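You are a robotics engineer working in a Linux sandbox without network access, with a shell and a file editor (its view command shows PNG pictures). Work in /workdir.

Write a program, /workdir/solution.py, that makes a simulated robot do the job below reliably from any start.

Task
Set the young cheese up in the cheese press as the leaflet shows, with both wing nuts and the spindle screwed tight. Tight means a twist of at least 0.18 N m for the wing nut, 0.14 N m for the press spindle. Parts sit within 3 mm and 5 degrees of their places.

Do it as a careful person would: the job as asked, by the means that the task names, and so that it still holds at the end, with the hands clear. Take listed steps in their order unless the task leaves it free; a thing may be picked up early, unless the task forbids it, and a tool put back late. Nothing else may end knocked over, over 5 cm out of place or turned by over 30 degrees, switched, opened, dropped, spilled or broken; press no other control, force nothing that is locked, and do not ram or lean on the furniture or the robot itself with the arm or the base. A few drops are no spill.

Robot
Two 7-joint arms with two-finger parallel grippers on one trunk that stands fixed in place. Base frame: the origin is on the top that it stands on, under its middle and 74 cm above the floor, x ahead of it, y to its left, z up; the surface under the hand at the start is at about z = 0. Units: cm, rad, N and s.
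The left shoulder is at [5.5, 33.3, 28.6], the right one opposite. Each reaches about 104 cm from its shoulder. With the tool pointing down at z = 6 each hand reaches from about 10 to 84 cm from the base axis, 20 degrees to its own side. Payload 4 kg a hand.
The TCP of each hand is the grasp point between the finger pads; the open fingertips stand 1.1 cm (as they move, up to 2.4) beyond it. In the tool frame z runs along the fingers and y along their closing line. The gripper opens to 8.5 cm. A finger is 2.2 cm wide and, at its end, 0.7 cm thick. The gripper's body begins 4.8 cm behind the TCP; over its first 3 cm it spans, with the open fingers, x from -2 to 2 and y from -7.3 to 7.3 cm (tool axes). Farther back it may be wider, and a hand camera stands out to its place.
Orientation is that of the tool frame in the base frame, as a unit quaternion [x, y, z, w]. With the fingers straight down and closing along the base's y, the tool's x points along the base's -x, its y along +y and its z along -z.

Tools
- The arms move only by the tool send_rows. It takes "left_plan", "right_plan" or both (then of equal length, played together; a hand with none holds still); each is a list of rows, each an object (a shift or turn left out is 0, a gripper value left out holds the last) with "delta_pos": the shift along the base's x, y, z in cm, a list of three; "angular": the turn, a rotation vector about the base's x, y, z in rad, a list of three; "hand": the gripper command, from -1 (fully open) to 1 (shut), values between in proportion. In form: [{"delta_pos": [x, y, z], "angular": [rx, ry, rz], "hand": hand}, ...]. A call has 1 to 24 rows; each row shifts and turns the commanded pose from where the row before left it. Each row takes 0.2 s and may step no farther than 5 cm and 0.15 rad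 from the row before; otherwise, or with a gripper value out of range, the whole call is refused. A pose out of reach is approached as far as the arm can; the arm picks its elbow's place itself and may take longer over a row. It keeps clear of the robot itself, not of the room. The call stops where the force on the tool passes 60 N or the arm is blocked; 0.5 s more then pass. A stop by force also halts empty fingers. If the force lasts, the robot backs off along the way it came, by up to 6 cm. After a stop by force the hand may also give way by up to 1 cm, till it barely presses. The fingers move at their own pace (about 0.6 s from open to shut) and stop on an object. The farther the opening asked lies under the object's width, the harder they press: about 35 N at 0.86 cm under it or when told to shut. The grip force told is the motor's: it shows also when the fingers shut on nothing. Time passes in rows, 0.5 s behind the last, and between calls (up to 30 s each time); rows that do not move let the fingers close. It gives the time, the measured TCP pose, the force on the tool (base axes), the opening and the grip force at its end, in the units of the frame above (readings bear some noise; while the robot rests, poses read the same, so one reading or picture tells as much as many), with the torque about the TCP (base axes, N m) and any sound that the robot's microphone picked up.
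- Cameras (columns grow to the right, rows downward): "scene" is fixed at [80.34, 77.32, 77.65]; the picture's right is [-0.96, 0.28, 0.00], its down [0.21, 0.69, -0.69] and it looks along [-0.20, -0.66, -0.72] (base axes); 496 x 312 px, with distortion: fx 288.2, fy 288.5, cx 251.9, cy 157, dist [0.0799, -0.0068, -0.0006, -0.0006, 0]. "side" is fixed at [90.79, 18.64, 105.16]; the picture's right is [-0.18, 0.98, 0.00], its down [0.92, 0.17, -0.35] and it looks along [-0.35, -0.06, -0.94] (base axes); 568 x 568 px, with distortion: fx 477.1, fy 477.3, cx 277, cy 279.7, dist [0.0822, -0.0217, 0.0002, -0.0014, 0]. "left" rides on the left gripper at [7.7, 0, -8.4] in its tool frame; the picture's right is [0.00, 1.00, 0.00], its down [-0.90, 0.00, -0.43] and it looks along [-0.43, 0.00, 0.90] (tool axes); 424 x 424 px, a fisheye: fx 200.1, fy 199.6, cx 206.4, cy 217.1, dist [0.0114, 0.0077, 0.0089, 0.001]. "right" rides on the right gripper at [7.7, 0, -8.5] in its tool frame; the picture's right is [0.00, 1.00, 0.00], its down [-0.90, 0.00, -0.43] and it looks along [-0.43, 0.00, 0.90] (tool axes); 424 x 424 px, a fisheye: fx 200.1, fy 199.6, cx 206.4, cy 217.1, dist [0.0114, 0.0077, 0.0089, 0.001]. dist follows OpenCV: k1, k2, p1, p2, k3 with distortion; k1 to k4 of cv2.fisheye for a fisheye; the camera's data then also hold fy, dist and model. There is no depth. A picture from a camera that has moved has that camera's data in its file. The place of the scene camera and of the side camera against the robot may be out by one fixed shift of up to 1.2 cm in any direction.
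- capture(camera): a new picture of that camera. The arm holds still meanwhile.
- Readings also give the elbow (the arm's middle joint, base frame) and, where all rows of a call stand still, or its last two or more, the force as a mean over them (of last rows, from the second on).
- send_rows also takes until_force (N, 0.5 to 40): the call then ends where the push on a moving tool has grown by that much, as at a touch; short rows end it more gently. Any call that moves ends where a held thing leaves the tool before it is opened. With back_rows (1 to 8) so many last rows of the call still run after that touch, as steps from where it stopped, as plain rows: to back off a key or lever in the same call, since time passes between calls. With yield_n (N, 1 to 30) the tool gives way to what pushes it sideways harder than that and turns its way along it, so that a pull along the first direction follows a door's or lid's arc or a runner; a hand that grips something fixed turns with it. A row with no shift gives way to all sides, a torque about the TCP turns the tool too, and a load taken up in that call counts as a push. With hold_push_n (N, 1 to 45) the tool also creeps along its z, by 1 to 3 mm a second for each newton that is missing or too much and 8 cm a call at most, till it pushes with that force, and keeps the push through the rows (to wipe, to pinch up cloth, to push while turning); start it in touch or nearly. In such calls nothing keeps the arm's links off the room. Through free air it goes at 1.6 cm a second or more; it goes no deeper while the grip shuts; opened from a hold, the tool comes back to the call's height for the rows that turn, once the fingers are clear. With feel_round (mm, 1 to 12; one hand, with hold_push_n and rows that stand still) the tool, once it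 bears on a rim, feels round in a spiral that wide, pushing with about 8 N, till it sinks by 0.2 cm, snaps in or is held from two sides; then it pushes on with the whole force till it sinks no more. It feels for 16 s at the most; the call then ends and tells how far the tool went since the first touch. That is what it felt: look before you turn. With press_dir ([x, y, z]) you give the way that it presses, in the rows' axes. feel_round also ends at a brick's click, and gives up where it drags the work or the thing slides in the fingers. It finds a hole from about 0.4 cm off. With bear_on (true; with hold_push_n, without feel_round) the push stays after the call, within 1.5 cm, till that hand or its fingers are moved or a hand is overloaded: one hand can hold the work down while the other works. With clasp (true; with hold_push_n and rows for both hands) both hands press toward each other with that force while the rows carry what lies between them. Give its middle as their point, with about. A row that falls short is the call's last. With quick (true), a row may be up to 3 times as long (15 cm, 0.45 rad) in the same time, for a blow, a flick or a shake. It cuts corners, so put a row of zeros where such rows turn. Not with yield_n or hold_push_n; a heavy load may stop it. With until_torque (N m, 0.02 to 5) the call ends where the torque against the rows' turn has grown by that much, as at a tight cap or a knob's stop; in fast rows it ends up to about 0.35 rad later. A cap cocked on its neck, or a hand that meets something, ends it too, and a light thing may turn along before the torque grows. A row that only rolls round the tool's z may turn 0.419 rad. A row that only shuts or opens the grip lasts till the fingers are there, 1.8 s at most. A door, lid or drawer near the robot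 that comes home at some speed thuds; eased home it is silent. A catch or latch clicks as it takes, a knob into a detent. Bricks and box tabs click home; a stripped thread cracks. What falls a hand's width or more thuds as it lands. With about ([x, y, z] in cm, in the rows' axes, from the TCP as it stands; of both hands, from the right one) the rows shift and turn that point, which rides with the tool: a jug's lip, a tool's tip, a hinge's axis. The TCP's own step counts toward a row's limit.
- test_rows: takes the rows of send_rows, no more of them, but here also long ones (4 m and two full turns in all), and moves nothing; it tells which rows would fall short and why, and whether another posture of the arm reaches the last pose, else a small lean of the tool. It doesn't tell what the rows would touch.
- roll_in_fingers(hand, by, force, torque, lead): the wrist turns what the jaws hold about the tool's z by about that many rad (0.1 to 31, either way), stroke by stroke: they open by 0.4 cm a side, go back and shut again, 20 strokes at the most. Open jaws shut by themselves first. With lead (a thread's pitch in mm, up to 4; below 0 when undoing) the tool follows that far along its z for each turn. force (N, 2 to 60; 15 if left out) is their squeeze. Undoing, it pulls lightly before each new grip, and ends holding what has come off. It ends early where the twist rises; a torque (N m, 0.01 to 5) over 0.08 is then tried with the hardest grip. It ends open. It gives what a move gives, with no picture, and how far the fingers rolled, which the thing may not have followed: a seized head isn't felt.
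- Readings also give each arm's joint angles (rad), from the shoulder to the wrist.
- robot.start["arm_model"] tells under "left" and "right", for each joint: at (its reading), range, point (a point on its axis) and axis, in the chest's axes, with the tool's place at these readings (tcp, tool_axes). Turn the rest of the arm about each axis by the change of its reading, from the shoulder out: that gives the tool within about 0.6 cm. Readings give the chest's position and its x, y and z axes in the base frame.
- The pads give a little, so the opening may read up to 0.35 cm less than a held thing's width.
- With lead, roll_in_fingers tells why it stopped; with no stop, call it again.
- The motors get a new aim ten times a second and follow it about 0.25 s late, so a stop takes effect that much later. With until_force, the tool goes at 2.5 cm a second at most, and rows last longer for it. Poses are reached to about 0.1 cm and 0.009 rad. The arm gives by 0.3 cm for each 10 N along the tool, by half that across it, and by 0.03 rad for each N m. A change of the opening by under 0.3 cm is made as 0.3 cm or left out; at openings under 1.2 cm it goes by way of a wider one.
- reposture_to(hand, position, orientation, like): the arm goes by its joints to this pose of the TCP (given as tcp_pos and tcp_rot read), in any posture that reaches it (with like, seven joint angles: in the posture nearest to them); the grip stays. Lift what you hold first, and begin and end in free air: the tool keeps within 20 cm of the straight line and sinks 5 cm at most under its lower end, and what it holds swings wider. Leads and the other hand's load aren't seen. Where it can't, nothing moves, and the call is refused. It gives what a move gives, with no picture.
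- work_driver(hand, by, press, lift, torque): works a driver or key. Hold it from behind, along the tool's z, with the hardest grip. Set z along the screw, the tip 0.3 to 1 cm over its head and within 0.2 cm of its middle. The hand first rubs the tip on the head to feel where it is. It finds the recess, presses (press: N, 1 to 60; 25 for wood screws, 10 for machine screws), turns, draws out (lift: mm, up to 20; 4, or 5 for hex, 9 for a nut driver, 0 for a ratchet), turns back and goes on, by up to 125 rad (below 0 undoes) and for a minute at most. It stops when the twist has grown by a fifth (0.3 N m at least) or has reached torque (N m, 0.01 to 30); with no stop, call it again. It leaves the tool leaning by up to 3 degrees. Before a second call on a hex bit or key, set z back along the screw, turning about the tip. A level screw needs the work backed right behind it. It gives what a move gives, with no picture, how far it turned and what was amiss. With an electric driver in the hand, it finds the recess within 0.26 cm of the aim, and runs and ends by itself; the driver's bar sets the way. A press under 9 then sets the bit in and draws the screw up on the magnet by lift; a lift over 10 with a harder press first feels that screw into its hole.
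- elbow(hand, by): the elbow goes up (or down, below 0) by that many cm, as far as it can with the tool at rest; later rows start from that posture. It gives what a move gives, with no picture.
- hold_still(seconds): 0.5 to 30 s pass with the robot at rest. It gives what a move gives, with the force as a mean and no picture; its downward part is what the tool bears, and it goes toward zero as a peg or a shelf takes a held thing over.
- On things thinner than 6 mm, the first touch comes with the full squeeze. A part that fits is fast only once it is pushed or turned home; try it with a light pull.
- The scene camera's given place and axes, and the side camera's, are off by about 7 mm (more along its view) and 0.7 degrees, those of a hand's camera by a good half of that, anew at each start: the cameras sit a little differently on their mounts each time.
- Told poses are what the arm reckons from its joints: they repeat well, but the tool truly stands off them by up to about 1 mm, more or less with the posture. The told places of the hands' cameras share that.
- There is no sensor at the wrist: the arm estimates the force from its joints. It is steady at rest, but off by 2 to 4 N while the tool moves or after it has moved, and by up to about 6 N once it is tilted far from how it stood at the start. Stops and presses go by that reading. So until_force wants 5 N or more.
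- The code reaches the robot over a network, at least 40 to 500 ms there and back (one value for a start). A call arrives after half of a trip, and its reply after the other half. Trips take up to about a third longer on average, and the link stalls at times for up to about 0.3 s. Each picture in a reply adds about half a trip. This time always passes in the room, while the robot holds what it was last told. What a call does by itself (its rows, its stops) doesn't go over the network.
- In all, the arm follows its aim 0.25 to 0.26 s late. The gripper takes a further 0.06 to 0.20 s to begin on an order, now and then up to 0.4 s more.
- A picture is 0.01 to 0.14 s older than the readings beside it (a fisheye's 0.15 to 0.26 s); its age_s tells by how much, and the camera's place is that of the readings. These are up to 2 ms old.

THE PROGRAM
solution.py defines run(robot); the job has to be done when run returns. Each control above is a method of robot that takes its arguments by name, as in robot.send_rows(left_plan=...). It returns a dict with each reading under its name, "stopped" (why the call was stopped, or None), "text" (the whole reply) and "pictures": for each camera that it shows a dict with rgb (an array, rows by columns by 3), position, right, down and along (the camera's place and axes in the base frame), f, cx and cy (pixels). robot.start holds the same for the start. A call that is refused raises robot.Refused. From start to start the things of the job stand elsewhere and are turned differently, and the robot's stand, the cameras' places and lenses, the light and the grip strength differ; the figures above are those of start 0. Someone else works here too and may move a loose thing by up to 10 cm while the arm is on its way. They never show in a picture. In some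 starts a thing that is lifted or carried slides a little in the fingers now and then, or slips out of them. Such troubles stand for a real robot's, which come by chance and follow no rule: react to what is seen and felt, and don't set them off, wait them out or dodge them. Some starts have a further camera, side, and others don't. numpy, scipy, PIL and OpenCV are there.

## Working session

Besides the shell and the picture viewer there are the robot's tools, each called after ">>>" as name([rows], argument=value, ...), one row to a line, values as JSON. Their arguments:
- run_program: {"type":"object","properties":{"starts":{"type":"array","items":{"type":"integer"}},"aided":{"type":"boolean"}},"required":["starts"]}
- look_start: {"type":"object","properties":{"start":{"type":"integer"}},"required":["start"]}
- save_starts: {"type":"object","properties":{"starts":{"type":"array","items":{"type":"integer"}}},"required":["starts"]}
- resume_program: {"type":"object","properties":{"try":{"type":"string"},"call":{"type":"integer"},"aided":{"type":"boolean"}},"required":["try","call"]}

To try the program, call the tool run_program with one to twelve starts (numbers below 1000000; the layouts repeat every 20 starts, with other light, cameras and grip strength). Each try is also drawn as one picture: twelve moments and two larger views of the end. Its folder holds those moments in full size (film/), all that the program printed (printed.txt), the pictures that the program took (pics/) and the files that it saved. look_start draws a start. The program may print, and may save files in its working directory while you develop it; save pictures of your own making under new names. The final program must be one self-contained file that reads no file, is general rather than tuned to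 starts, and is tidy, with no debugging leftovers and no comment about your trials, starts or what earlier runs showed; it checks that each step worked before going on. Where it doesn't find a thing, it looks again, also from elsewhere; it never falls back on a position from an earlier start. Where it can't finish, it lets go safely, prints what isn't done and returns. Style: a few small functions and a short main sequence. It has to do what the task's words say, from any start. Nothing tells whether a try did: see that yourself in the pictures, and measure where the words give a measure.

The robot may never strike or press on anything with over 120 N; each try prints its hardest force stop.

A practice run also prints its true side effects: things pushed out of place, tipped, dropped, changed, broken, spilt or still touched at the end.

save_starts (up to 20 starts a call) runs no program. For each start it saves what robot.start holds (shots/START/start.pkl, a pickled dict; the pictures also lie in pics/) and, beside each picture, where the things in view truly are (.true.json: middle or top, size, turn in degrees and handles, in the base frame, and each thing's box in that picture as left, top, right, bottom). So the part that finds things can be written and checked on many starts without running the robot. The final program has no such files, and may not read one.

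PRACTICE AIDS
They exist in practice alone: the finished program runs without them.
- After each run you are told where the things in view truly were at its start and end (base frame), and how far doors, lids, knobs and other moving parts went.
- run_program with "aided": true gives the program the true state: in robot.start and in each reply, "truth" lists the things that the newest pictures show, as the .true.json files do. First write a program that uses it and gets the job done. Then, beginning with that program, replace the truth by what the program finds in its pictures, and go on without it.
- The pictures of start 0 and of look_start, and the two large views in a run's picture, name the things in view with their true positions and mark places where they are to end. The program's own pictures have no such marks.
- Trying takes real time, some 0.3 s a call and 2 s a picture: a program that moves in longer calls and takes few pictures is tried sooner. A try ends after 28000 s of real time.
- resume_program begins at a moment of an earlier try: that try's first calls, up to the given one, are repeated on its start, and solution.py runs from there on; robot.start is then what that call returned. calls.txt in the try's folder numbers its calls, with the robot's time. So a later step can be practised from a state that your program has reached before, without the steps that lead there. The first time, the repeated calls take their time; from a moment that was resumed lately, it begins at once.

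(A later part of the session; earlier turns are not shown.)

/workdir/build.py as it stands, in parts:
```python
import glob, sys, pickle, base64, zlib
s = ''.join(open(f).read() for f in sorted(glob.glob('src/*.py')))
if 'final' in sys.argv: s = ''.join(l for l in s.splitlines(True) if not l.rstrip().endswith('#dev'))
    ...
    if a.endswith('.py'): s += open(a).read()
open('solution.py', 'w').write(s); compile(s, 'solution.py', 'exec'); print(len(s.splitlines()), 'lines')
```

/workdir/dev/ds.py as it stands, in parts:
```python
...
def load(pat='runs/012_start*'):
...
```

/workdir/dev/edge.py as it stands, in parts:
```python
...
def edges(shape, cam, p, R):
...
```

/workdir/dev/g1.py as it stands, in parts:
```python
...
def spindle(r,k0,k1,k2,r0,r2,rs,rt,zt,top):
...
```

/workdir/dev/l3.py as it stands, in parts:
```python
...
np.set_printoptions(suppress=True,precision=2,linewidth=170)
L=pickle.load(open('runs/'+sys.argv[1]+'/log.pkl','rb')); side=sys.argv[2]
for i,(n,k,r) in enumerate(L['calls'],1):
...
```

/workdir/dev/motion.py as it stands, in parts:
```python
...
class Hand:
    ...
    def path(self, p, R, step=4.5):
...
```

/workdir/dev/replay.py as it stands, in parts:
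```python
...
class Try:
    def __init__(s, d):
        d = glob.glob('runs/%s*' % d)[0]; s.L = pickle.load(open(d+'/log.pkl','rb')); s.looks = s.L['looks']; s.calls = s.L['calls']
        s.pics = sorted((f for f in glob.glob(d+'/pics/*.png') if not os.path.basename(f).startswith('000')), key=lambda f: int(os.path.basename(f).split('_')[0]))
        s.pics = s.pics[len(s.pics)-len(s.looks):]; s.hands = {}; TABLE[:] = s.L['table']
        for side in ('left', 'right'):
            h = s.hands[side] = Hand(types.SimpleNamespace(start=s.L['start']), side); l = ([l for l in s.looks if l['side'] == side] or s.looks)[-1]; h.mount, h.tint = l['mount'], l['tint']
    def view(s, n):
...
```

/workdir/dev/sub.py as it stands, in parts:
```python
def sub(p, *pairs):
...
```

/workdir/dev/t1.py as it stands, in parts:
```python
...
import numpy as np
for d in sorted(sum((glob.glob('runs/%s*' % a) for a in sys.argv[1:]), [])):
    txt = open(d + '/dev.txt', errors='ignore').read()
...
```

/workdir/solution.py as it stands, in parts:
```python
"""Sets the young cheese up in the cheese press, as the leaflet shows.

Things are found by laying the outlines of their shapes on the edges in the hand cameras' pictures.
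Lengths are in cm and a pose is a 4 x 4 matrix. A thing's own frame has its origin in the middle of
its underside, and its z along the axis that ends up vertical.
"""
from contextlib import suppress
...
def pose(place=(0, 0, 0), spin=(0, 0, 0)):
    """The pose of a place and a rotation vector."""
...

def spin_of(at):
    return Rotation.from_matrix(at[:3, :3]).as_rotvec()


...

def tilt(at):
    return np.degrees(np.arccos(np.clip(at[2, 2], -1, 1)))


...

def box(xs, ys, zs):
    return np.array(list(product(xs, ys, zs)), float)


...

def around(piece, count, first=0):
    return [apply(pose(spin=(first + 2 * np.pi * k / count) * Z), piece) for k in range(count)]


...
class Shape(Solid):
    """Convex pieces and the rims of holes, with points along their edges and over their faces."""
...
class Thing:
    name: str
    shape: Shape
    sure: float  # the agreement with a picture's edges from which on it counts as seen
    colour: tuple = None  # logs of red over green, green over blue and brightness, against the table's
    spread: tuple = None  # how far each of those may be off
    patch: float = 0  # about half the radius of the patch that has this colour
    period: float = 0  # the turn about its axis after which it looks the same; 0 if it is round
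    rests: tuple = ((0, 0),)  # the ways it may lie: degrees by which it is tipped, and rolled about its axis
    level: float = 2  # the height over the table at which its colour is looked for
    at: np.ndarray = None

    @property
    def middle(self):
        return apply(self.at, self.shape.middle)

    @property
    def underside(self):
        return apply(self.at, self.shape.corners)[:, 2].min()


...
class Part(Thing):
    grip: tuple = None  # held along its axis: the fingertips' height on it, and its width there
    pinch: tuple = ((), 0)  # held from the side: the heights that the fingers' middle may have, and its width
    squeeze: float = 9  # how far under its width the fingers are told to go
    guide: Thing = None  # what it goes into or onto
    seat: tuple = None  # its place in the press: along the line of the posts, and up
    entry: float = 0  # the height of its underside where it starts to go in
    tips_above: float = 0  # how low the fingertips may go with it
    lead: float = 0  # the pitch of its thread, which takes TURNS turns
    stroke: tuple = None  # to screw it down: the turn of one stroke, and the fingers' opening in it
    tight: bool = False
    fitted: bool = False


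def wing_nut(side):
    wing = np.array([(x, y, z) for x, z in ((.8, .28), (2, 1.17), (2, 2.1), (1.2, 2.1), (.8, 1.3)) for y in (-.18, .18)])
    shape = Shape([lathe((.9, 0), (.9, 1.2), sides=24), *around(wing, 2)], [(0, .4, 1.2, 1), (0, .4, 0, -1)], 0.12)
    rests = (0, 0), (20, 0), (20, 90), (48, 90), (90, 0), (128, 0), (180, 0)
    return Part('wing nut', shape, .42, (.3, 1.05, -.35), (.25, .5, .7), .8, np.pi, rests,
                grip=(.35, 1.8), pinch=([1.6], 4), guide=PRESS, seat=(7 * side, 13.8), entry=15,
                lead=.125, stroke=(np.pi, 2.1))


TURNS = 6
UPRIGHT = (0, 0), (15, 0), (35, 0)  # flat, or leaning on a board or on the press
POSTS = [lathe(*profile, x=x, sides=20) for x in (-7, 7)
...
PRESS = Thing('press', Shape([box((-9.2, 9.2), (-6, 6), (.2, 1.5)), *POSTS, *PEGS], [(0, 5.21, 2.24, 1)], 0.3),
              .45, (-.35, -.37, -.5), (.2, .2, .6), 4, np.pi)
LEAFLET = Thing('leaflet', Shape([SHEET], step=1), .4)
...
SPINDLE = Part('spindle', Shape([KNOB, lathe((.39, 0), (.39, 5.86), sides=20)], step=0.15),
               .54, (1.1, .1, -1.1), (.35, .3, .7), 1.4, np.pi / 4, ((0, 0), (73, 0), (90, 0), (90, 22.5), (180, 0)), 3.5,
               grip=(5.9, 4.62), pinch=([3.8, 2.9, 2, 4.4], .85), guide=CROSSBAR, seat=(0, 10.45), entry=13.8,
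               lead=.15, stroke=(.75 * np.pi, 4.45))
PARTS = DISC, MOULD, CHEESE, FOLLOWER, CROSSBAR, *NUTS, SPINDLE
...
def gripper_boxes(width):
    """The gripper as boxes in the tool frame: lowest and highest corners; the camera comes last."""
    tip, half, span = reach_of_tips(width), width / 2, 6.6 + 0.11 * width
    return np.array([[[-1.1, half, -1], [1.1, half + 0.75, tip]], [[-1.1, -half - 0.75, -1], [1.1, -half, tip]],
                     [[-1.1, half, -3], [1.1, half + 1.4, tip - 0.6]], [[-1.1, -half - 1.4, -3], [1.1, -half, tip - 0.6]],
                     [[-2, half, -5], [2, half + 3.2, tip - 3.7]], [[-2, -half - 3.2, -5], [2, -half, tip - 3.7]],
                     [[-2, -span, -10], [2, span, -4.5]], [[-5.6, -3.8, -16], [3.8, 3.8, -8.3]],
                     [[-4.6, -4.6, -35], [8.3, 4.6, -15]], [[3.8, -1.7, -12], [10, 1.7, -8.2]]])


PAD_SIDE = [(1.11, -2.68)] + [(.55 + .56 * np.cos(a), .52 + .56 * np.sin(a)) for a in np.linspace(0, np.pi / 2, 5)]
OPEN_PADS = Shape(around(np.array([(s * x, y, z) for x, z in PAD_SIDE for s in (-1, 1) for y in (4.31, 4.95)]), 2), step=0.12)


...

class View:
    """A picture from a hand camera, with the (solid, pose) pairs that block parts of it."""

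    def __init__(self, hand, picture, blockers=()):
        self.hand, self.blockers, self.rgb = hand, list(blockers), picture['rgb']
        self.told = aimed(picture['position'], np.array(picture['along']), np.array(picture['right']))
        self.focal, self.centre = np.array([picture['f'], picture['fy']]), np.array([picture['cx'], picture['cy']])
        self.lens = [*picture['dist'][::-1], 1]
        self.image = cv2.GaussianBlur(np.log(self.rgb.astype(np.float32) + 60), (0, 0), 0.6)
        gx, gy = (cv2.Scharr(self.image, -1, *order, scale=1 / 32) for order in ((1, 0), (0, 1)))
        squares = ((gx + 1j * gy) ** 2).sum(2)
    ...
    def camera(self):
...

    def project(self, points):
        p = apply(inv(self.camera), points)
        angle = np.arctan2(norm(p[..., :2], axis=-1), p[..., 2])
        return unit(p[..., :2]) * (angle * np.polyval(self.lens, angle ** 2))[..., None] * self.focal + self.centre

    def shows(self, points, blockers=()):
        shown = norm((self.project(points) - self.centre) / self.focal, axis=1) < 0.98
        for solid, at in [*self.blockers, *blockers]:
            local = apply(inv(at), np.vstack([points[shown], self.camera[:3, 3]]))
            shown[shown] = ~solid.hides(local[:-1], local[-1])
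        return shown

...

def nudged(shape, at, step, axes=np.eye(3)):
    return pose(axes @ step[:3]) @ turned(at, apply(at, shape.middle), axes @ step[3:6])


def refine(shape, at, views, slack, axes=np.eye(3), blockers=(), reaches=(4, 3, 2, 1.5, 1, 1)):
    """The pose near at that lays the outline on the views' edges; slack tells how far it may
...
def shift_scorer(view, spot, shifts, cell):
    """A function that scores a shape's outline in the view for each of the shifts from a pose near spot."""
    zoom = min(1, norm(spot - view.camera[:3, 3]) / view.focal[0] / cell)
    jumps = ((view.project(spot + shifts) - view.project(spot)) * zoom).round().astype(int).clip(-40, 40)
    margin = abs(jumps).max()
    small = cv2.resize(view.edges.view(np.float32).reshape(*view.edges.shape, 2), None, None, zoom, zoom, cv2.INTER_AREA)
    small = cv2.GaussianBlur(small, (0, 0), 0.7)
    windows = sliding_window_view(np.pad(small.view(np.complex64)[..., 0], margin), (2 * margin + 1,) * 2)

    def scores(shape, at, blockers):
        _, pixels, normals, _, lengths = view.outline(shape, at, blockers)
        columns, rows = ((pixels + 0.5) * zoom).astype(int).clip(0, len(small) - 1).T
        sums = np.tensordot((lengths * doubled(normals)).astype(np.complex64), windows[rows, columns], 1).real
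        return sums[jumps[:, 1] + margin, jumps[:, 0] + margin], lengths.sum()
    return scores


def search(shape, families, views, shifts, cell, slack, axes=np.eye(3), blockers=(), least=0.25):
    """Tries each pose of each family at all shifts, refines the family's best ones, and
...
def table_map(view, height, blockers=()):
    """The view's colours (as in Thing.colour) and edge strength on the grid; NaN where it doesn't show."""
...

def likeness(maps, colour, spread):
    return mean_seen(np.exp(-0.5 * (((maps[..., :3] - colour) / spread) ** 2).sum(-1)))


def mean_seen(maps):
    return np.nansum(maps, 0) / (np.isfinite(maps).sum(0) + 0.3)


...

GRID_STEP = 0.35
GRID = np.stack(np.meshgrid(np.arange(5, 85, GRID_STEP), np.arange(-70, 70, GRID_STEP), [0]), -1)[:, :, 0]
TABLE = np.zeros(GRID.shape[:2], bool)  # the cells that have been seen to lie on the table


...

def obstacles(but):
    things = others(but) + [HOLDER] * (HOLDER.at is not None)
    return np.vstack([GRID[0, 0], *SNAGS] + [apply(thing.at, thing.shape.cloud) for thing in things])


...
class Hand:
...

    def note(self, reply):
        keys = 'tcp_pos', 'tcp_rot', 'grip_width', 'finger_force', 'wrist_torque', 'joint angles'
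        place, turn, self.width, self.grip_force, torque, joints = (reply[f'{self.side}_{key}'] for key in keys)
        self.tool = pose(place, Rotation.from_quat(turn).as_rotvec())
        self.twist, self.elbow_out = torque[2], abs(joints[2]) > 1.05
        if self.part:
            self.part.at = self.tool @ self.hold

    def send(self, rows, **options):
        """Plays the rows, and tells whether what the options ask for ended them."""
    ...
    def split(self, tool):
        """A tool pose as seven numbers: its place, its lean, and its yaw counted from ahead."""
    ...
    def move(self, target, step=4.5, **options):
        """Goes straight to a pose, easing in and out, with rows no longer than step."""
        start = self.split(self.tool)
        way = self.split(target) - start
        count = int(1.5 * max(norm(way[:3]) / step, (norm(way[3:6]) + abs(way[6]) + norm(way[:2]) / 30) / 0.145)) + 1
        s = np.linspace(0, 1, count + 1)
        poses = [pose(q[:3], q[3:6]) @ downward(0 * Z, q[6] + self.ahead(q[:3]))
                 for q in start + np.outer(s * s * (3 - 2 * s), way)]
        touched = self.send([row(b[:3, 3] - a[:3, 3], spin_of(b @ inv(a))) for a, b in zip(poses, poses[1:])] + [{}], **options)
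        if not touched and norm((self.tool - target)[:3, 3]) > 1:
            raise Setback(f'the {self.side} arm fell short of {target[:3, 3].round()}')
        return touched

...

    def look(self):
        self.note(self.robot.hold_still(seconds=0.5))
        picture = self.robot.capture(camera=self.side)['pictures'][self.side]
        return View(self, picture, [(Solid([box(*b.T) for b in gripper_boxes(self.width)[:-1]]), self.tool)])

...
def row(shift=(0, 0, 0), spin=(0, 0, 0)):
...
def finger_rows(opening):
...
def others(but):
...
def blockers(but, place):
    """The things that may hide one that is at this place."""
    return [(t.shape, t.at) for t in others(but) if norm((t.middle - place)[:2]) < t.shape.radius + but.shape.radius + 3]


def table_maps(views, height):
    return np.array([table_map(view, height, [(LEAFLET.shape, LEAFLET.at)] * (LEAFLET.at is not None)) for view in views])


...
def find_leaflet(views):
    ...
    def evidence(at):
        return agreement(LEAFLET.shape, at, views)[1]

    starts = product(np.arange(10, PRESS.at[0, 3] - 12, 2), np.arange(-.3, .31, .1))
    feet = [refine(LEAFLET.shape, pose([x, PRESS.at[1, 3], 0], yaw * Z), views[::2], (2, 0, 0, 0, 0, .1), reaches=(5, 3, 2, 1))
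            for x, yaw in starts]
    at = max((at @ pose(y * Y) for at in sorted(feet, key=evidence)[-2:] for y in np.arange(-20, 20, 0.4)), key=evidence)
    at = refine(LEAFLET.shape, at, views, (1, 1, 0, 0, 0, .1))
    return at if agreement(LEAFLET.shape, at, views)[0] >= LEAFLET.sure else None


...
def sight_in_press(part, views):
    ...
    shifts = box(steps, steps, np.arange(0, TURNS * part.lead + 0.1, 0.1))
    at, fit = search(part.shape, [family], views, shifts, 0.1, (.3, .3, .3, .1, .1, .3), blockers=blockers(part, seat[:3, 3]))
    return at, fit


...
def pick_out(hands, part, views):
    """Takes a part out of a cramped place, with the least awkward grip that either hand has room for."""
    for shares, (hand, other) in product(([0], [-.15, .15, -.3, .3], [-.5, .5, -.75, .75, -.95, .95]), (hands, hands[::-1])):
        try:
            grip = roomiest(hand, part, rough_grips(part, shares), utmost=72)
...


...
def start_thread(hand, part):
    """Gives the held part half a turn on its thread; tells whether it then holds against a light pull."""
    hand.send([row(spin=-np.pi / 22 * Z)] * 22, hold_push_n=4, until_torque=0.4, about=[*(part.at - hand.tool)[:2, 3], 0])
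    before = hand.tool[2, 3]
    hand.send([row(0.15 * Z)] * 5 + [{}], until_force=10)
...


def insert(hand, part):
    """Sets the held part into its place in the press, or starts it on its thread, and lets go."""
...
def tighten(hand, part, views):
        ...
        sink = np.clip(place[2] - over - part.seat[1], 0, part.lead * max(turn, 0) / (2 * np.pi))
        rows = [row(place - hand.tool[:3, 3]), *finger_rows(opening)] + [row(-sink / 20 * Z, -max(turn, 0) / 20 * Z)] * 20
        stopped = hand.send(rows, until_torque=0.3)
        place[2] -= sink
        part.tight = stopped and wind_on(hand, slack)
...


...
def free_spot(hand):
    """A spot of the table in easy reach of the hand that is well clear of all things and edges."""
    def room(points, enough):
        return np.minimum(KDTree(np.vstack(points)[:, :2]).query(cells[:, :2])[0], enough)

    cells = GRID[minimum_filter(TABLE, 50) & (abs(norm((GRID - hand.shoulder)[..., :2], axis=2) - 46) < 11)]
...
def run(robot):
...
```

```bash
cd /workdir && cat dev/sub.py && cat > dev/regress.py <<'EOF'
"""replays a recorded run's replies into solution.py and checks that it makes the same calls"""
import sys, glob, os, pickle, importlib.util, numpy as np
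from PIL import Image
d = glob.glob('runs/%s*' % sys.argv[1])[0]; L = pickle.load(open(d + '/log.pkl', 'rb'))
pics = sorted((f for f in glob.glob(d + '/pics/*.png') if not os.path.basename(f).startswith('000')), key=lambda f: int(os.path.basename(f).split('_')[0]))
pics = pics[len(pics) - len(L['looks']):]
def flat(x):
    if isinstance(x, dict): return sum((flat(x[k]) for k in sorted(x)), [])
    if isinstance(x, (list, tuple, np.ndarray)): return sum((flat(v) for v in x), [])
    return [] if isinstance(x, str) else [float(x)]
class Robot:
    class Refused(Exception): pass
    start, n, shots, worst = L['start'], 0, 0, 0
    def __getattr__(s, name):
        def call(**k):
            nm, k0, r = L['calls'][s.n]; s.n += 1
            a, b = flat(k), flat(k0)
            assert nm == name and len(a) == len(b), (s.n, nm, name, len(a), len(b))
            if a: s.worst = max(s.worst, np.abs(np.subtract(a, b)).max())
            assert s.worst < 0.05, (s.n, s.worst)
            if isinstance(r, str): raise s.Refused(r)
            if name == 'capture':
                r = dict(r, pictures={k['camera']: dict(r['pictures'][k['camera']], rgb=np.array(Image.open(pics[s.shots]).convert('RGB')))}); s.shots += 1
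            return r
        return call
spec = importlib.util.spec_from_file_location('solution', 'solution.py'); m = sys.modules['solution'] = importlib.util.module_from_spec(spec); spec.loader.exec_module(m)
R = Robot(); m.run(R); print(d, 'calls', R.n, 'of', len(L['calls']), 'worst diff', R.worst)
EOF
export OMP_NUM_THREADS=1; time python3 dev/regress.py 029_start108
```

```text
def sub(p, *pairs):
    s=open(p).read()
    for a,b in pairs:
        assert s.count(a)==1,(p,a,s.count(a)); s=s.replace(a,b)
    open(p,'w').write(s)
Trying the draining disc again: the draining disc slipped out of the fingers
Trying the wing nut again: the wing nut slipped out of the fingers
Trying the wing nut again: the fingers did not get the wing nut off its place
Trying the wing nut again: the fingers did not get the wing nut off its place
Trying the wing nut again: the wing nut slipped out of the fingers
The cheese is set up in the press.
runs/029_start108 calls 835 of 835 worst diff 0
real	0m47.710s
user	0m46.769s
sys	0m0.920s
```

```bash
cd /workdir && export OMP_NUM_THREADS=1 && ls src && cat > tmp/tidy1.py <<'EOF'
import sys; sys.path.insert(0,'dev')
from sub import sub
import glob
F={int(f[4]):f for f in glob.glob('src/*.py')}
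sub(F[1],
('''"""Sets the young cheese up in the cheese press, as the leaflet shows.

Things are found''','''"""Sets the young cheese up in the cheese press, as the leaflet shows.

The parts go in one by one: draining disc, mould, cheese, follower, crossbar, both wing nuts, spindle.
Each is looked at before and after every step, and the step is repeated until it is seen to have worked.

Things are found'''),
('''def spin_of(at):
''','''def spin_of(at):
    """The rotation vector of a pose."""
'''),
('''def tilt(at):
''','''def tilt(at):
    """The degrees by which a pose's z is off the vertical."""
'''),
('''def box(xs, ys, zs):
''','''def box(xs, ys, zs):
    """All points with these coordinates."""
'''),
('''def around(piece, count, first=0):
''','''def around(piece, count, first=0):
    """Copies of a piece, spread evenly round z."""
'''),
)
sub(F[2],
('''    shape: Shape
    sure''','''    shape: Shape
    sure'''),
('''    at: np.ndarray = None
''','''    at: np.ndarray = None  # its pose, once it has been seen
'''),
('''    wing = np.array([(x, y, z) for x, z in ((.8, .28), (2, 1.17), (2, 2.1), (1.2, 2.1), (.8, 1.3)) for y in (-.18, .18)])
''','''    profile = (.8, .28), (2, 1.17), (2, 2.1), (1.2, 2.1), (.8, 1.3)
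    wing = np.array([(x, y, z) for x, z in profile for y in (-.18, .18)])
'''),
('''TURNS = 6
''','''TURNS = 6  # from the start of a thread to its end
'''),
('''    lead: float = 0  # the pitch of its thread, which takes TURNS turns
''','''    lead: float = 0  # the pitch of its thread
'''),
('''               .54, (1.1, .1, -1.1), (.35, .3, .7), 1.4, np.pi / 4, ((0, 0), (73, 0), (90, 0), (90, 22.5), (180, 0)), 3.5,
''','''               .54, (1.1, .1, -1.1), (.35, .3, .7), 1.4, np.pi / 4,
               rests=((0, 0), (73, 0), (90, 0), (90, 22.5), (180, 0)), level=3.5,
'''),
('''    return np.array([[[-1.1, half, -1], [1.1, half + 0.75, tip]], [[-1.1, -half - 0.75, -1], [1.1, -half, tip]],
                     [[-1.1, half, -3], [1.1, half + 1.4, tip - 0.6]], [[-1.1, -half - 1.4, -3], [1.1, -half, tip - 0.6]],
                     [[-2, half, -5], [2, half + 3.2, tip - 3.7]], [[-2, -half - 3.2, -5], [2, -half, tip - 3.7]],
                     [[-2, -span, -10], [2, span, -4.5]], [[-5.6, -3.8, -16], [3.8, 3.8, -8.3]],
                     [[-4.6, -4.6, -35], [8.3, 4.6, -15]], [[3.8, -1.7, -12], [10, 1.7, -8.2]]])
''','''    layers = (1.1, 0.75, -1, tip), (1.1, 1.4, -3, tip - 0.6), (2, 3.2, -5, tip - 3.7)
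    fingers = [[[-x, low, back], [x, high, front]] for x, thick, back, front in layers
               for low, high in ((half, half + thick), (-half - thick, -half))]
    return np.array([*fingers, [[-2, -span, -10], [2, span, -4.5]], [[-5.6, -3.8, -16], [3.8, 3.8, -8.3]],
                     [[-4.6, -4.6, -35], [8.3, 4.6, -15]], [[3.8, -1.7, -12], [10, 1.7, -8.2]]])
'''),
('''"""The gripper as boxes in the tool frame: lowest and highest corners; the camera comes last."""''',
 '''"""The gripper as boxes in the tool frame (lowest and highest corners), from the fingertips to the camera."""'''),
('''OPEN_PADS = Shape(around(np.array([(s * x, y, z) for x, z in PAD_SIDE for s in (-1, 1) for y in (4.31, 4.95)]), 2), step=0.12)
''','''PAD = np.array([(side * x, y, z) for x, z in PAD_SIDE for side in (-1, 1) for y in (4.31, 4.95)])
OPEN_PADS = Shape(around(PAD, 2), step=0.12)
'''),
)
grid='''GRID_STEP = 0.35
GRID = np.stack(np.meshgrid(np.arange(5, 85, GRID_STEP), np.arange(-70, 70, GRID_STEP), [0]), -1)[:, :, 0]
TABLE = np.zeros(GRID.shape[:2], bool)  # the cells that have been seen to lie on the table
'''
sub(F[3],
('\n\n'+grid,''),
('''vision

class View:''','''vision

'''+grid+'''

class View:'''),
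('''    def project(self, points):
''','''    def project(self, points):
        """The pixels of points, through the fisheye lens."""
'''),
('''    def shows(self, points, blockers=()):
''','''    def shows(self, points, blockers=()):
        """For each point, whether it is in the picture and not hidden."""
'''),
('''    small = cv2.resize(view.edges.view(np.float32).reshape(*view.edges.shape, 2), None, None, zoom, zoom, cv2.INTER_AREA)
    small = cv2.GaussianBlur(small, (0, 0), 0.7)
''','''    edges = view.edges.view(np.float32).reshape(*view.edges.shape, 2)
    small = cv2.GaussianBlur(cv2.resize(edges, None, None, zoom, zoom, cv2.INTER_AREA), (0, 0), 0.7)
'''),
('''def nudged(shape, at, step, axes=np.eye(3)):
''','''def nudged(shape, at, step, axes=np.eye(3)):
    """A pose, shifted and turned about the shape's middle by a step of six numbers."""
'''),
('''def likeness(maps, colour, spread):
''','''def likeness(maps, colour, spread):
    """How near each cell of the grid comes to a colour (0 to 1)."""
'''),
('''def mean_seen(maps):
''','''def mean_seen(maps):
    """The mean over the maps that show a cell, less where few do."""
'''),
)
sub(F[4],
('''def obstacles(but):
''','''def obstacles(but):
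    """Points on all things but one."""
'''),
('''    def note(self, reply):
''','''    def note(self, reply):
        """Takes this hand's readings from a reply."""
'''),
('''        touched = self.send([row(b[:3, 3] - a[:3, 3], spin_of(b @ inv(a))) for a, b in zip(poses, poses[1:])] + [{}], **options)
''','''        rows = [row(b[:3, 3] - a[:3, 3], spin_of(b @ inv(a))) for a, b in zip(poses, poses[1:])]
        touched = self.send(rows + [{}], **options)
'''),
('''"""Goes straight to a pose, easing in and out, with rows no longer than step."""''',
 '''"""Goes straight to a pose, easing in and out, with rows no longer than step; tells whether it touched."""'''),
('''    def look(self):
''','''    def look(self):
        """A view from where the hand is, once it has come to rest."""
'''),
)
sub(F[5],
('''    return [(t.shape, t.at) for t in others(but) if norm((t.middle - place)[:2]) < t.shape.radius + but.shape.radius + 3]
''','''    return [(thing.shape, thing.at) for thing in others(but)
            if norm((thing.middle - place)[:2]) < thing.shape.radius + but.shape.radius + 3]
'''),
('''    return np.array([table_map(view, height, [(LEAFLET.shape, LEAFLET.at)] * (LEAFLET.at is not None)) for view in views])
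''','''    hiding = [] if LEAFLET.at is None else [(LEAFLET.shape, LEAFLET.at)]
    return np.array([table_map(view, height, hiding) for view in views])
'''),
('''    starts = product(np.arange(10, PRESS.at[0, 3] - 12, 2), np.arange(-.3, .31, .1))
    feet = [refine(LEAFLET.shape, pose([x, PRESS.at[1, 3], 0], yaw * Z), views[::2], (2, 0, 0, 0, 0, .1), reaches=(5, 3, 2, 1))
            for x, yaw in starts]
    at = max((at @ pose(y * Y) for at in sorted(feet, key=evidence)[-2:] for y in np.arange(-20, 20, 0.4)), key=evidence)
    at = refine(LEAFLET.shape, at, views, (1, 1, 0, 0, 0, .1))
''','''    guesses = [pose([x, PRESS.at[1, 3], 0], yaw * Z)
               for x in np.arange(10, PRESS.at[0, 3] - 12, 2) for yaw in np.arange(-.3, .31, .1)]
    feet = [refine(LEAFLET.shape, at, views[::2], (2, 0, 0, 0, 0, .1), reaches=(5, 3, 2, 1)) for at in guesses]
    slid = [at @ pose(y * Y) for at in sorted(feet, key=evidence)[-2:] for y in np.arange(-20, 20, 0.4)]
    at = refine(LEAFLET.shape, max(slid, key=evidence), views, (1, 1, 0, 0, 0, .1))
'''),
('''    at, fit = search(part.shape, [family], views, shifts, 0.1, (.3, .3, .3, .1, .1, .3), blockers=blockers(part, seat[:3, 3]))
''','''    hiding = blockers(part, seat[:3, 3])
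    at, fit = search(part.shape, [family], views, shifts, 0.1, (.3, .3, .3, .1, .1, .3), blockers=hiding)
'''),
)
sub(F[6],
('''    for shares, (hand, other) in product(([0], [-.15, .15, -.3, .3], [-.5, .5, -.75, .75, -.95, .95]), (hands, hands[::-1])):
''','''    ever_farther_out = [0], [-.15, .15, -.3, .3], [-.5, .5, -.75, .75, -.95, .95]
    for shares, (hand, other) in product(ever_farther_out, (hands, hands[::-1])):
'''),
('''    hand.send([row(spin=-np.pi / 22 * Z)] * 22, hold_push_n=4, until_torque=0.4, about=[*(part.at - hand.tool)[:2, 3], 0])
''','''    axis = [*(part.at - hand.tool)[:2, 3], 0]
    hand.send([row(spin=-np.pi / 22 * Z)] * 22, hold_push_n=4, until_torque=0.4, about=axis)
'''),
('''        rows = [row(place - hand.tool[:3, 3]), *finger_rows(opening)] + [row(-sink / 20 * Z, -max(turn, 0) / 20 * Z)] * 20
        stopped = hand.send(rows, until_torque=0.3)
''','''        screwing = [row(-sink / 20 * Z, -max(turn, 0) / 20 * Z)] * 20
        stopped = hand.send([row(place - hand.tool[:3, 3]), *finger_rows(opening), *screwing], until_torque=0.3)
'''),
)
sub(F[7],
('''    def room(points, enough):
        return np.minimum(KDTree(np.vstack(points)[:, :2]).query(cells[:, :2])[0], enough)
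''','''    def room(points, plenty):
        return np.minimum(KDTree(np.vstack(points)[:, :2]).query(cells[:, :2])[0], plenty)
'''),
)
EOF
python3 tmp/tidy1.py && python3 build.py final && awk 'length>120{print FNR": "length": "$0}' solution.py; for r in 029_start108 029_start107 029_start104 029_start101; do python3 dev/regress.py $r | tail -1; done; python3 -m pycodestyle --max-line-length=120 solution.py 2>&1 | head -5; grep -n -B1 -A3 "^GRID_STEP\|^# ---" solution.py | head -70
```

```text
1_geometry.py
2_things.py
3_vision.py
4_hand.py
5_finding.py
6_handling.py
7_job.py
1261 lines
runs/029_start108 calls 835 of 835 worst diff 0
runs/029_start107 calls 835 of 835 worst diff 0
runs/029_start104 calls 925 of 925 worst diff 0
runs/029_start101 calls 678 of 678 worst diff 0
python3.13: No module named pycodestyle
33-
34:# ---------------------------------------------------------------- geometry
35-
36-def pose(place=(0, 0, 0), spin=(0, 0, 0)):
37-    """The pose of a place and a rotation vector."""
--
167-
168:# ---------------------------------------------------------------- the things
169-
170-@dataclass(eq=False)
171-class Thing:
--
279-
280:# ---------------------------------------------------------------- vision
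281-
282:GRID_STEP = 0.35
283-GRID = np.stack(np.meshgrid(np.arange(5, 85, GRID_STEP), np.arange(-70, 70, GRID_STEP), [0]), -1)[:, :, 0]
284-TABLE = np.zeros(GRID.shape[:2], bool)  # the cells that have been seen to lie on the table
285-
--
499-
500:# ---------------------------------------------------------------- the hands
501-
502-PLAY = 1.4  # by how much the fingers open wider than what they are to take
503-SNAGS = []  # points of other things that have turned out to be in the fingers' way
--
686-
687:# ---------------------------------------------------------------- finding things
688-
689-def others(but):
690-    return [thing for thing in THINGS if thing.at is not None and thing is not but]
--
916-
917:# ---------------------------------------------------------------- handling the parts
918-
919-# A grip is a tool pose and the width of the part between the fingers.
920-
--
1189-
1190:# ---------------------------------------------------------------- the job
1191-
1192-def in_place(part, play):
1193-    """Whether a part is in its place in the press, or no more than play above it."""
```

```bash
cd /workdir && ls runs/029_start100 && sed -n '400,408p' runs/029_start100/calls.txt | cut -c1-260; cp solution.py tmp/final_v1.py
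```

```text
calls.txt
dev.txt
film
film.png
log.pkl
pics
printed.txt
solution.py
400 935.3 s send_rows
401 936.4 s send_rows
402 937.4 s send_rows
403 938.5 s send_rows
404 939.6 s send_rows
405 941.1 s send_rows
406 942.0 s send_rows
407 945.9 s send_rows
408 948.4 s send_rows
```

>>> run_program(starts=[110,111,112,113,114,115,116,117,118,119], aided=false)

```text
start 110: the program ran to its end; ended at 1819 s after 827 calls; force stops 0; side effects: none; picture: runs/030_start110/film.png
truly, at the start (base frame, cm): cheese press middle [50.5, -3.1, 7.5], turned 15.0 degrees; draining disc middle [60.8, -25.8, 2.0], turned 87.0 degrees; cheese mould middle [49.2, -34.6, 3.6], turned -73.0 degrees; young cheese middle [44.3, -23.9, 3.0], turned -137.0 degrees; wooden follower middle [42.8, -42.4, 2.8], turned 72.0 degrees; crossbar middle [62.5, 30.5, 1.6], turned -69.0 degrees; press spindle middle [47.2, 38.6, 3.3], turned 87.0 degrees; wing nut middle [53.3, 10.4, 1.1], turned 107.0 degrees; wing nut middle [53.2, 42.7, 1.3], turned -123.0 degrees; cheese press leaflet middle [25.1, 8.2, 13.3], turned 85.0 degrees; spindle parts board middle [54.0, 28.5, 1.9], turned 90.0 degrees; mould parts board middle [52.9, -31.4, 0.8], turned 87.0 degrees
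truly, at the end (base frame, cm): cheese press middle [50.4, -3.1, 7.5], turned 15.0 degrees; draining disc middle [50.4, -3.1, 2.2], turned 140.0 degrees; cheese mould middle [50.4, -3.0, 5.4], turned -105.0 degrees; young cheese middle [50.3, -2.9, 4.8], turned -117.0 degrees; wooden follower middle [50.5, -3.0, 8.9], turned 109.0 degrees; crossbar middle [50.4, -3.0, 13.0], turned 15.0 degrees; press spindle middle [50.4, -3.0, 14.3], turned -173.0 degrees; wing nut middle [43.7, -4.9, 14.8], turned 12.0 degrees; wing nut middle [57.2, -1.3, 14.8], turned -172.0 degrees; mould parts board middle [52.9, -31.4, 0.8], turned 87.0 degrees; spindle parts board middle [54.0, 28.5, 1.9], turned 90.0 degrees; cheese press leaflet middle [25.1, 8.2, 13.3], turned 85.0 degrees
truly, parts that move: kitchen door lever turns from 0 (shut) to 40 (open) degrees: -0 at the start, -0 to -0 on the way, -0 at the end
Trying the draining disc again: the draining disc slipped out of the fingers
Trying the draining disc again: the draining disc slipped out of the fingers
Trying the wing nut again: the wing nut has moved
Trying the wing nut again: the hand met something on its way to the wing nut
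Trying the wing nut again: the wing nut cannot be gripped properly as it lies
Trying the wing nut again: the wing nut cannot be gripped properly as it lies
Trying the wing nut again: the wing nut does not sit right in the fingers
The cheese is set up in the press.

start 111: the program ran to its end; ended at 1630 s after 726 calls; force stops 0; side effects: none; picture: runs/030_start111/film.png
truly, at the start (base frame, cm): cheese press middle [45.7, 4.1, 7.5], turned 86.0 degrees; draining disc middle [56.5, -19.5, 2.0], turned 90.0 degrees; cheese mould middle [44.0, -39.8, 3.4], turned 69.0 degrees; young cheese middle [40.9, -11.3, 2.7], turned 135.0 degrees; wooden follower middle [38.0, -28.3, 2.8], turned -75.0 degrees; crossbar middle [58.2, 40.9, 1.6], turned 65.0 degrees; press spindle middle [36.7, 50.0, 3.9], turned 113.0 degrees; wing nut middle [53.8, 18.1, 1.1], turned 164.0 degrees; wing nut middle [45.9, 43.6, 1.9], turned 134.0 degrees; spindle parts board middle [47.6, 33.9, 1.9], turned 91.0 degrees; mould parts board middle [49.0, -25.5, 0.8], turned 90.0 degrees; cheese press leaflet middle [19.6, 4.5, 13.3], turned 93.0 degrees
truly, at the end (base frame, cm): cheese press middle [45.6, 4.1, 7.5], turned 85.0 degrees; draining disc middle [45.5, 4.1, 2.2], turned 119.0 degrees; cheese mould middle [45.5, 4.1, 5.4], turned -157.0 degrees; young cheese middle [45.6, 4.2, 4.8], turned 160.0 degrees; wooden follower middle [45.6, 4.2, 8.9], turned -41.0 degrees; crossbar middle [45.6, 4.1, 13.0], turned -95.0 degrees; press spindle middle [45.6, 4.1, 14.3], turned -26.0 degrees; wing nut middle [46.1, 11.1, 14.8], turned -143.0 degrees; wing nut middle [45.0, -2.9, 14.8], turned -170.0 degrees; spindle parts board middle [47.6, 33.9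, 1.9], turned 91.0 degrees; mould parts board middle [49.0, -25.5, 0.8], turned 90.0 degrees; kitchen door lever middle [17.9, -74.4, 28.1], turned to -0.0 degrees (shut 0.0, open 40.0)
truly, parts that move: kitchen door lever turns from 0 (shut) to 40 (open) degrees: -0 at the start, -0 to -0 on the way, -0 at the end
Trying the follower again: the follower slipped out of the fingers
Trying the crossbar again: the crossbar slipped out of the fingers
The cheese is set up in the press.

start 112: the program ran to its end; ended at 1470 s after 635 calls; force stops 0; side effects: none; picture: runs/030_start112/film.png
truly, at the start (base frame, cm): cheese press middle [49.1, -2.5, 7.5], turned -8.0 degrees; draining disc middle [60.3, -22.2, 2.0], turned 92.0 degrees; cheese mould middle [40.9, -22.5, 3.6], turned 54.0 degrees; young cheese middle [44.2, -14.7, 2.8], turned 123.0 degrees; wooden follower middle [39.3, -34.2, 2.8], turned 46.0 degrees; crossbar middle [63.4, 27.5, 1.6], turned 91.0 degrees; press spindle middle [48.9, 35.1, 3.3], turned 107.0 degrees; wing nut middle [58.4, 20.3, 1.9], turned -1.0 degrees; wing nut middle [56.4, 38.2, 1.9], turned -174.0 degrees; spindle parts board middle [53.9, 27.4, 1.9], turned 91.0 degrees; cheese press leaflet middle [24.8, 0.4, 13.3], turned 89.0 degrees; mould parts board middle [53.0, -28.4, 0.8], turned 92.0 degrees
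truly, at the end (base frame, cm): cheese press middle [49.1, -2.4, 7.5], turned -8.0 degrees; draining disc middle [49.0, -2.5, 2.2], turned 115.0 degrees; cheese mould middle [49.0, -2.5, 5.4], turned 74.0 degrees; young cheese middle [49.1, -2.4, 4.8], turned 85.0 degrees; wooden follower middle [49.1, -2.5, 8.9], turned 83.0 degrees; crossbar middle [49.1, -2.4, 13.0], turned 172.0 degrees; press spindle middle [49.1, -2.4, 14.3], turned 137.0 degrees; wing nut middle [56.0, -3.4, 14.8], turned 21.0 degrees; wing nut middle [42.1, -1.5, 14.9], turned -156.0 degrees; mould parts board middle [53.0, -28.4, 0.8], turned 92.0 degrees; spindle parts board middle [53.9, 27.4, 1.9], turned 91.0 degrees
The cheese is set up in the press.

start 113: the program ran to its end; ended at 1659 s after 748 calls; force stops 0; side effects: none; picture: runs/030_start113/film.png
truly, at the start (base frame, cm): cheese press middle [48.1, 0.8, 7.5], turned -30.0 degrees; draining disc middle [58.8, -25.7, 2.0], turned 93.0 degrees; cheese mould middle [65.3, -36.1, 3.6], turned 20.0 degrees; young cheese middle [43.5, -32.5, 3.0], turned -89.0 degrees; wooden follower middle [53.7, -36.5, 2.8], turned -100.0 degrees; crossbar middle [63.1, 32.5, 1.6], turned 86.0 degrees; press spindle middle [47.6, 33.9, 3.3], turned -68.0 degrees; wing nut middle [50.9, 17.7, 1.9], turned 4.0 degrees; wing nut middle [49.1, 42.3, 1.1], turned -90.0 degrees; cheese press leaflet middle [25.0, -1.0, 13.3], turned 90.0 degrees; spindle parts board middle [52.9, 27.9, 1.9], turned 89.0 degrees; mould parts board middle [51.7, -32.2, 0.8], turned 93.0 degrees
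truly, at the end (base frame, cm): cheese press middle [48.1, 0.8, 7.5], turned -30.0 degrees; draining disc middle [48.2, 0.8, 2.2], turned 99.0 degrees; cheese mould middle [48.2, 0.9, 5.4], turned 125.0 degrees; young cheese middle [48.3, 1.0, 4.8], turned -55.0 degrees; wooden follower middle [48.2, 0.9, 8.9], turned -72.0 degrees; crossbar middle [48.1, 0.8, 13.0], turned -30.0 degrees; press spindle middle [48.1, 0.8, 14.3], turned -127.0 degrees; wing nut middle [54.2, -2.7, 14.8], turned 20.0 degrees; wing nut middle [42.0, 4.2, 14.8], turned -154.0 degrees; mould parts board middle [51.7, -32.2, 0.8], turned 93.0 degrees; spindle parts board middle [52.9, 27.9, 1.9], turned 89.0 degrees
Trying the draining disc again: the draining disc slipped out of the fingers
Trying the cheese again: the cheese slipped out of the fingers
The cheese is set up in the press.

start 114: the program ran to its end; ended at 2099 s after 837 calls; force stops 0; side effects: none; picture: runs/030_start114/film.png
truly, at the start (base frame, cm): cheese press middle [51.7, -2.3, 7.5], turned 178.0 degrees; draining disc middle [61.5, -24.5, 2.0], turned 90.0 degrees; cheese mould middle [37.4, -36.4, 3.3], turned -162.0 degrees; young cheese middle [44.1, -24.1, 3.0], turned -152.0 degrees; wooden follower middle [48.5, -40.1, 2.8], turned 39.0 degrees; crossbar middle [64.7, 33.4, 1.6], turned 124.0 degrees; press spindle middle [50.4, 40.3, 3.3], turned 51.0 degrees; wing nut middle [47.7, 9.5, 1.1], turned 164.0 degrees; wing nut middle [51.7, 31.0, 1.9], turned -31.0 degrees; mould parts board middle [54.0, -30.5, 0.8], turned 90.0 degrees; cheese press leaflet middle [25.0, 11.5, 13.3], turned 85.0 degrees; spindle parts board middle [54.0, 28.5, 1.9], turned 90.0 degrees
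truly, at the end (base frame, cm): cheese press middle [51.7, -2.3, 7.5], turned 178.0 degrees; draining disc middle [51.8, -2.3, 2.2], turned 122.0 degrees; cheese mould middle [51.7, -2.4, 5.4], turned -118.0 degrees; young cheese middle [51.8, -2.4, 4.8], turned -123.0 degrees; wooden follower middle [51.8, -2.3, 8.9], turned 96.0 degrees; crossbar middle [51.8, -2.3, 13.0], turned 178.0 degrees; press spindle middle [51.8, -2.3, 14.3], turned -129.0 degrees; wing nut middle [44.7, -2.1, 14.8], turned -166.0 degrees; wing nut middle [58.7, -2.5, 14.9], turned 37.0 degrees; mould parts board middle [54.0, -30.5, 0.8], turned 90.0 degrees; spindle parts board middle [54.0, 28.5, 1.9], turned 90.0 degrees; cheese press leaflet middle [25.0, 11.5, 13.3], turned 85.0 degrees
Trying the crossbar again: the crossbar has moved
The cheese is set up in the press.

start 115: the program ran to its end; ended at 1511 s after 687 calls; force stops 0; side effects: none; picture: runs/030_start115/film.png
truly, at the start (base frame, cm): cheese press middle [43.7, -5.8, 7.5], turned 83.0 degrees; draining disc middle [56.1, -26.6, 2.0], turned 85.0 degrees; cheese mould middle [55.2, -42.3, 3.6], turned -49.0 degrees; young cheese middle [47.0, -34.0, 3.0], turned 166.0 degrees; wooden follower middle [40.4, -42.1, 2.8], turned 177.0 degrees; crossbar middle [58.7, 27.1, 1.6], turned -84.0 degrees; press spindle middle [51.9, 22.3, 3.3], turned 69.0 degrees; wing nut middle [44.8, 8.3, 1.1], turned -49.0 degrees; wing nut middle [49.5, 34.5, 1.9], turned 106.0 degrees; spindle parts board middle [49.0, 23.5, 1.9], turned 90.0 degrees; mould parts board middle [48.1, -31.9, 0.8], turned 85.0 degrees; cheese press leaflet middle [19.8, -6.8, 13.3], turned 91.0 degrees
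truly, at the end (base frame, cm): cheese press middle [43.7, -5.8, 7.5], turned 83.0 degrees; draining disc middle [43.6, -5.7, 2.2], turned 119.0 degrees; cheese mould middle [43.7, -5.6, 5.4], turned 5.0 degrees; young cheese middle [43.8, -5.5, 4.8], turned -152.0 degrees; wooden follower middle [43.7, -5.7, 8.9], turned -125.0 degrees; crossbar middle [43.7, -5.8, 13.0], turned -97.0 degrees; press spindle middle [43.7, -5.8, 14.3], turned -120.0 degrees; wing nut middle [44.6, 1.2, 14.8], turned 27.0 degrees; wing nut middle [42.8, -12.7, 14.8], turned -168.0 degrees; mould parts board middle [48.1, -31.9, 0.8], turned 85.0 degrees; spindle parts board middle [49.0, 23.5, 1.9], turned 90.0 degrees
Trying the wing nut again: the wing nut has moved
The cheese is set up in the press.

start 116: the program ran to its end; ended at 1661 s after 720 calls; force stops 0; side effects: none; picture: runs/030_start116/film.png
truly, at the start (base frame, cm): cheese press middle [48.3, -3.0, 7.5], turned 86.0 degrees; draining disc middle [61.3, -24.2, 2.0], turned 92.0 degrees; cheese mould middle [37.5, -31.7, 3.3], turned -1.0 degrees; young cheese middle [52.1, -23.2, 3.0], turned 64.0 degrees; wooden follower middle [55.8, -41.7, 2.8], turned 1.0 degrees; crossbar middle [64.6, 30.1, 1.6], turned 92.0 degrees; press spindle middle [58.9, 33.0, 3.3], turned -68.0 degrees; wing nut middle [56.3, 18.2, 1.9], turned 34.0 degrees; wing nut middle [50.5, 39.4, 1.9], turned -55.0 degrees; cheese press leaflet middle [25.2, 2.0, 13.3], turned 83.0 degrees; mould parts board middle [54.0, -30.5, 0.8], turned 92.0 degrees; spindle parts board middle [55.1, 29.7, 1.9], turned 92.0 degrees
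truly, at the end (base frame, cm): cheese press middle [48.3, -3.0, 7.5], turned 86.0 degrees; draining disc middle [48.3, -2.9, 2.2], turned 121.0 degrees; cheese mould middle [48.2, -3.0, 5.4], turned 27.0 degrees; young cheese middle [48.2, -3.0, 4.8], turned 97.0 degrees; wooden follower middle [48.2, -3.0, 8.9], turned 24.0 degrees; crossbar middle [48.2, -3.0, 13.0], turned 86.0 degrees; press spindle middle [48.2, -3.0, 14.3], turned -177.0 degrees; wing nut middle [47.8, -10.0, 14.8], turned 21.0 degrees; wing nut middle [48.8, 4.0, 14.8], turned 40.0 degrees; mould parts board middle [54.0, -30.5, 0.8], turned 92.0 degrees; spindle parts board middle [55.1, 29.7, 1.9], turned 92.0 degrees
Trying the follower again: the follower slipped out of the fingers
Trying the crossbar again: the crossbar cannot be gripped properly as it lies
The cheese is set up in the press.

start 117: the program ran to its end; ended at 1810 s after 751 calls; force stops 0; side effects: none; picture: runs/030_start117/film.png
truly, at the start (base frame, cm): cheese press middle [48.9, -3.5, 7.5], turned -63.0 degrees; draining disc middle [61.5, -24.5, 2.0], turned 90.0 degrees; cheese mould middle [67.4, -44.6, 3.3], turned 9.0 degrees; young cheese middle [50.9, -22.0, 3.0], turned 48.0 degrees; wooden follower middle [40.5, -38.4, 2.8], turned -21.0 degrees; crossbar middle [62.3, 41.1, 1.6], turned 76.0 degrees; press spindle middle [45.2, 35.2, 3.3], turned -92.0 degrees; wing nut middle [49.3, 10.6, 1.1], turned -6.0 degrees; wing nut middle [46.3, 44.1, 0.8], turned 14.0 degrees; mould parts board middle [54.0, -30.5, 0.8], turned 90.0 degrees; spindle parts board middle [54.0, 28.5, 1.9], turned 90.0 degrees; cheese press leaflet middle [24.8, -1.5, 13.3], turned 83.0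 degrees
truly, at the end (base frame, cm): cheese press middle [48.9, -3.5, 7.5], turned -63.0 degrees; draining disc middle [48.8, -3.5, 2.2], turned 142.0 degrees; cheese mould middle [48.8, -3.3, 5.4], turned 149.0 degrees; young cheese middle [48.6, -3.3, 4.8], turned 83.0 degrees; wooden follower middle [48.9, -3.3, 8.9], turned 17.0 degrees; crossbar middle [48.9, -3.4, 13.0], turned -63.0 degrees; press spindle middle [48.9, -3.4, 14.3], turned -130.0 degrees; wing nut middle [52.1, -9.7, 14.8], turned 11.0 degrees; wing nut middle [45.7, 2.7, 14.8], turned -102.0 degrees; mould parts board middle [54.0, -30.5, 0.8], turned 90.0 degrees; spindle parts board middle [54.0, 28.5, 1.9], turned 90.0 degrees
Trying the wing nut again: the wing nut cannot be gripped properly as it lies
The cheese is set up in the press.

start 118: the program ran to its end; ended at 1589 s after 661 calls; force stops 0; side effects: none; picture: runs/030_start118/film.png
truly, at the start (base frame, cm): cheese press middle [51.7, -0.4, 7.5], turned 168.0 degrees; draining disc middle [59.4, -21.8, 2.0], turned 97.0 degrees; cheese mould middle [54.6, -34.7, 3.6], turned -166.0 degrees; young cheese middle [49.3, -24.5, 3.0], turned 92.0 degrees; wooden follower middle [51.9, -43.1, 2.5], turned 86.0 degrees; crossbar middle [62.9, 32.1, 1.6], turned -109.0 degrees; press spindle middle [52.4, 30.5, 3.3], turned 94.0 degrees; wing nut middle [53.7, 12.9, 1.1], turned 162.0 degrees; wing nut middle [47.9, 40.9, 1.9], turned -25.0 degrees; cheese press leaflet middle [25.0, -1.0, 13.3], turned 90.0 degrees; spindle parts board middle [54.0, 28.5, 1.9], turned 90.0 degrees; mould parts board middle [52.6, -28.6, 0.8], turned 97.0 degrees
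truly, at the end (base frame, cm): cheese press middle [51.7, -0.4, 7.5], turned 168.0 degrees; draining disc middle [51.7, -0.4, 2.2], turned 111.0 degrees; cheese mould middle [51.7, -0.4, 5.4], turned -123.0 degrees; young cheese middle [51.7, -0.5, 4.8], turned 114.0 degrees; wooden follower middle [51.7, -0.4, 8.9], turned -160.0 degrees; crossbar middle [51.7, -0.5, 13.0], turned 168.0 degrees; press spindle middle [51.7, -0.5, 14.3], turned -169.0 degrees; wing nut middle [44.8, 1.0, 14.8], turned -161.0 degrees; wing nut middle [58.6, -1.8, 14.8], turned 14.0 degrees; mould parts board middle [52.6, -28.6, 0.8], turned 97.0 degrees; spindle parts board middle [54.0, 28.5, 1.9], turned 90.0 degrees
The cheese is set up in the press.

start 119: the program ran to its end; ended at 1408 s after 650 calls; force stops 0; side effects: none; picture: runs/030_start119/film.png
truly, at the start (base frame, cm): cheese press middle [45.4, -3.6, 7.5], turned -1.0 degrees; draining disc middle [56.5, -29.5, 2.0], turned 90.0 degrees; cheese mould middle [34.9, -21.4, 3.3], turned -104.0 degrees; young cheese middle [46.5, -25.6, 3.0], turned -57.0 degrees; wooden follower middle [51.0, -44.9, 2.8], turned 133.0 degrees; crossbar middle [59.8, 35.8, 1.6], turned -105.0 degrees; press spindle middle [45.8, 27.8, 3.3], turned 89.0 degrees; wing nut middle [42.7, 18.7, 1.9], turned -139.0 degrees; wing nut middle [40.7, 35.0, 1.9], turned 12.0 degrees; spindle parts board middle [50.0, 25.3, 1.9], turned 92.0 degrees; mould parts board middle [49.0, -35.5, 0.8], turned 90.0 degrees; cheese press leaflet middle [19.8, -6.6, 13.3], turned 92.0 degrees
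truly, at the end (base frame, cm): cheese press middle [45.4, -3.6, 7.5], turned -1.0 degrees; draining disc middle [45.3, -3.6, 2.2], turned 133.0 degrees; cheese mould middle [45.4, -3.5, 5.4], turned -100.0 degrees; young cheese middle [45.4, -3.5, 4.8], turned -20.0 degrees; wooden follower middle [45.4, -3.6, 8.9], turned 174.0 degrees; crossbar middle [45.3, -3.6, 13.0], turned 179.0 degrees; press spindle middle [45.3, -3.6, 14.3], turned -173.0 degrees; wing nut middle [52.4, -3.6, 14.8], turned -167.0 degrees; wing nut middle [38.4, -3.5, 14.8], turned 17.0 degrees; mould parts board middle [49.0, -35.5, 0.8], turned 90.0 degrees; spindle parts board middle [50.0, 25.3, 1.9], turned 92.0 degrees
The cheese is set up in the press.
```

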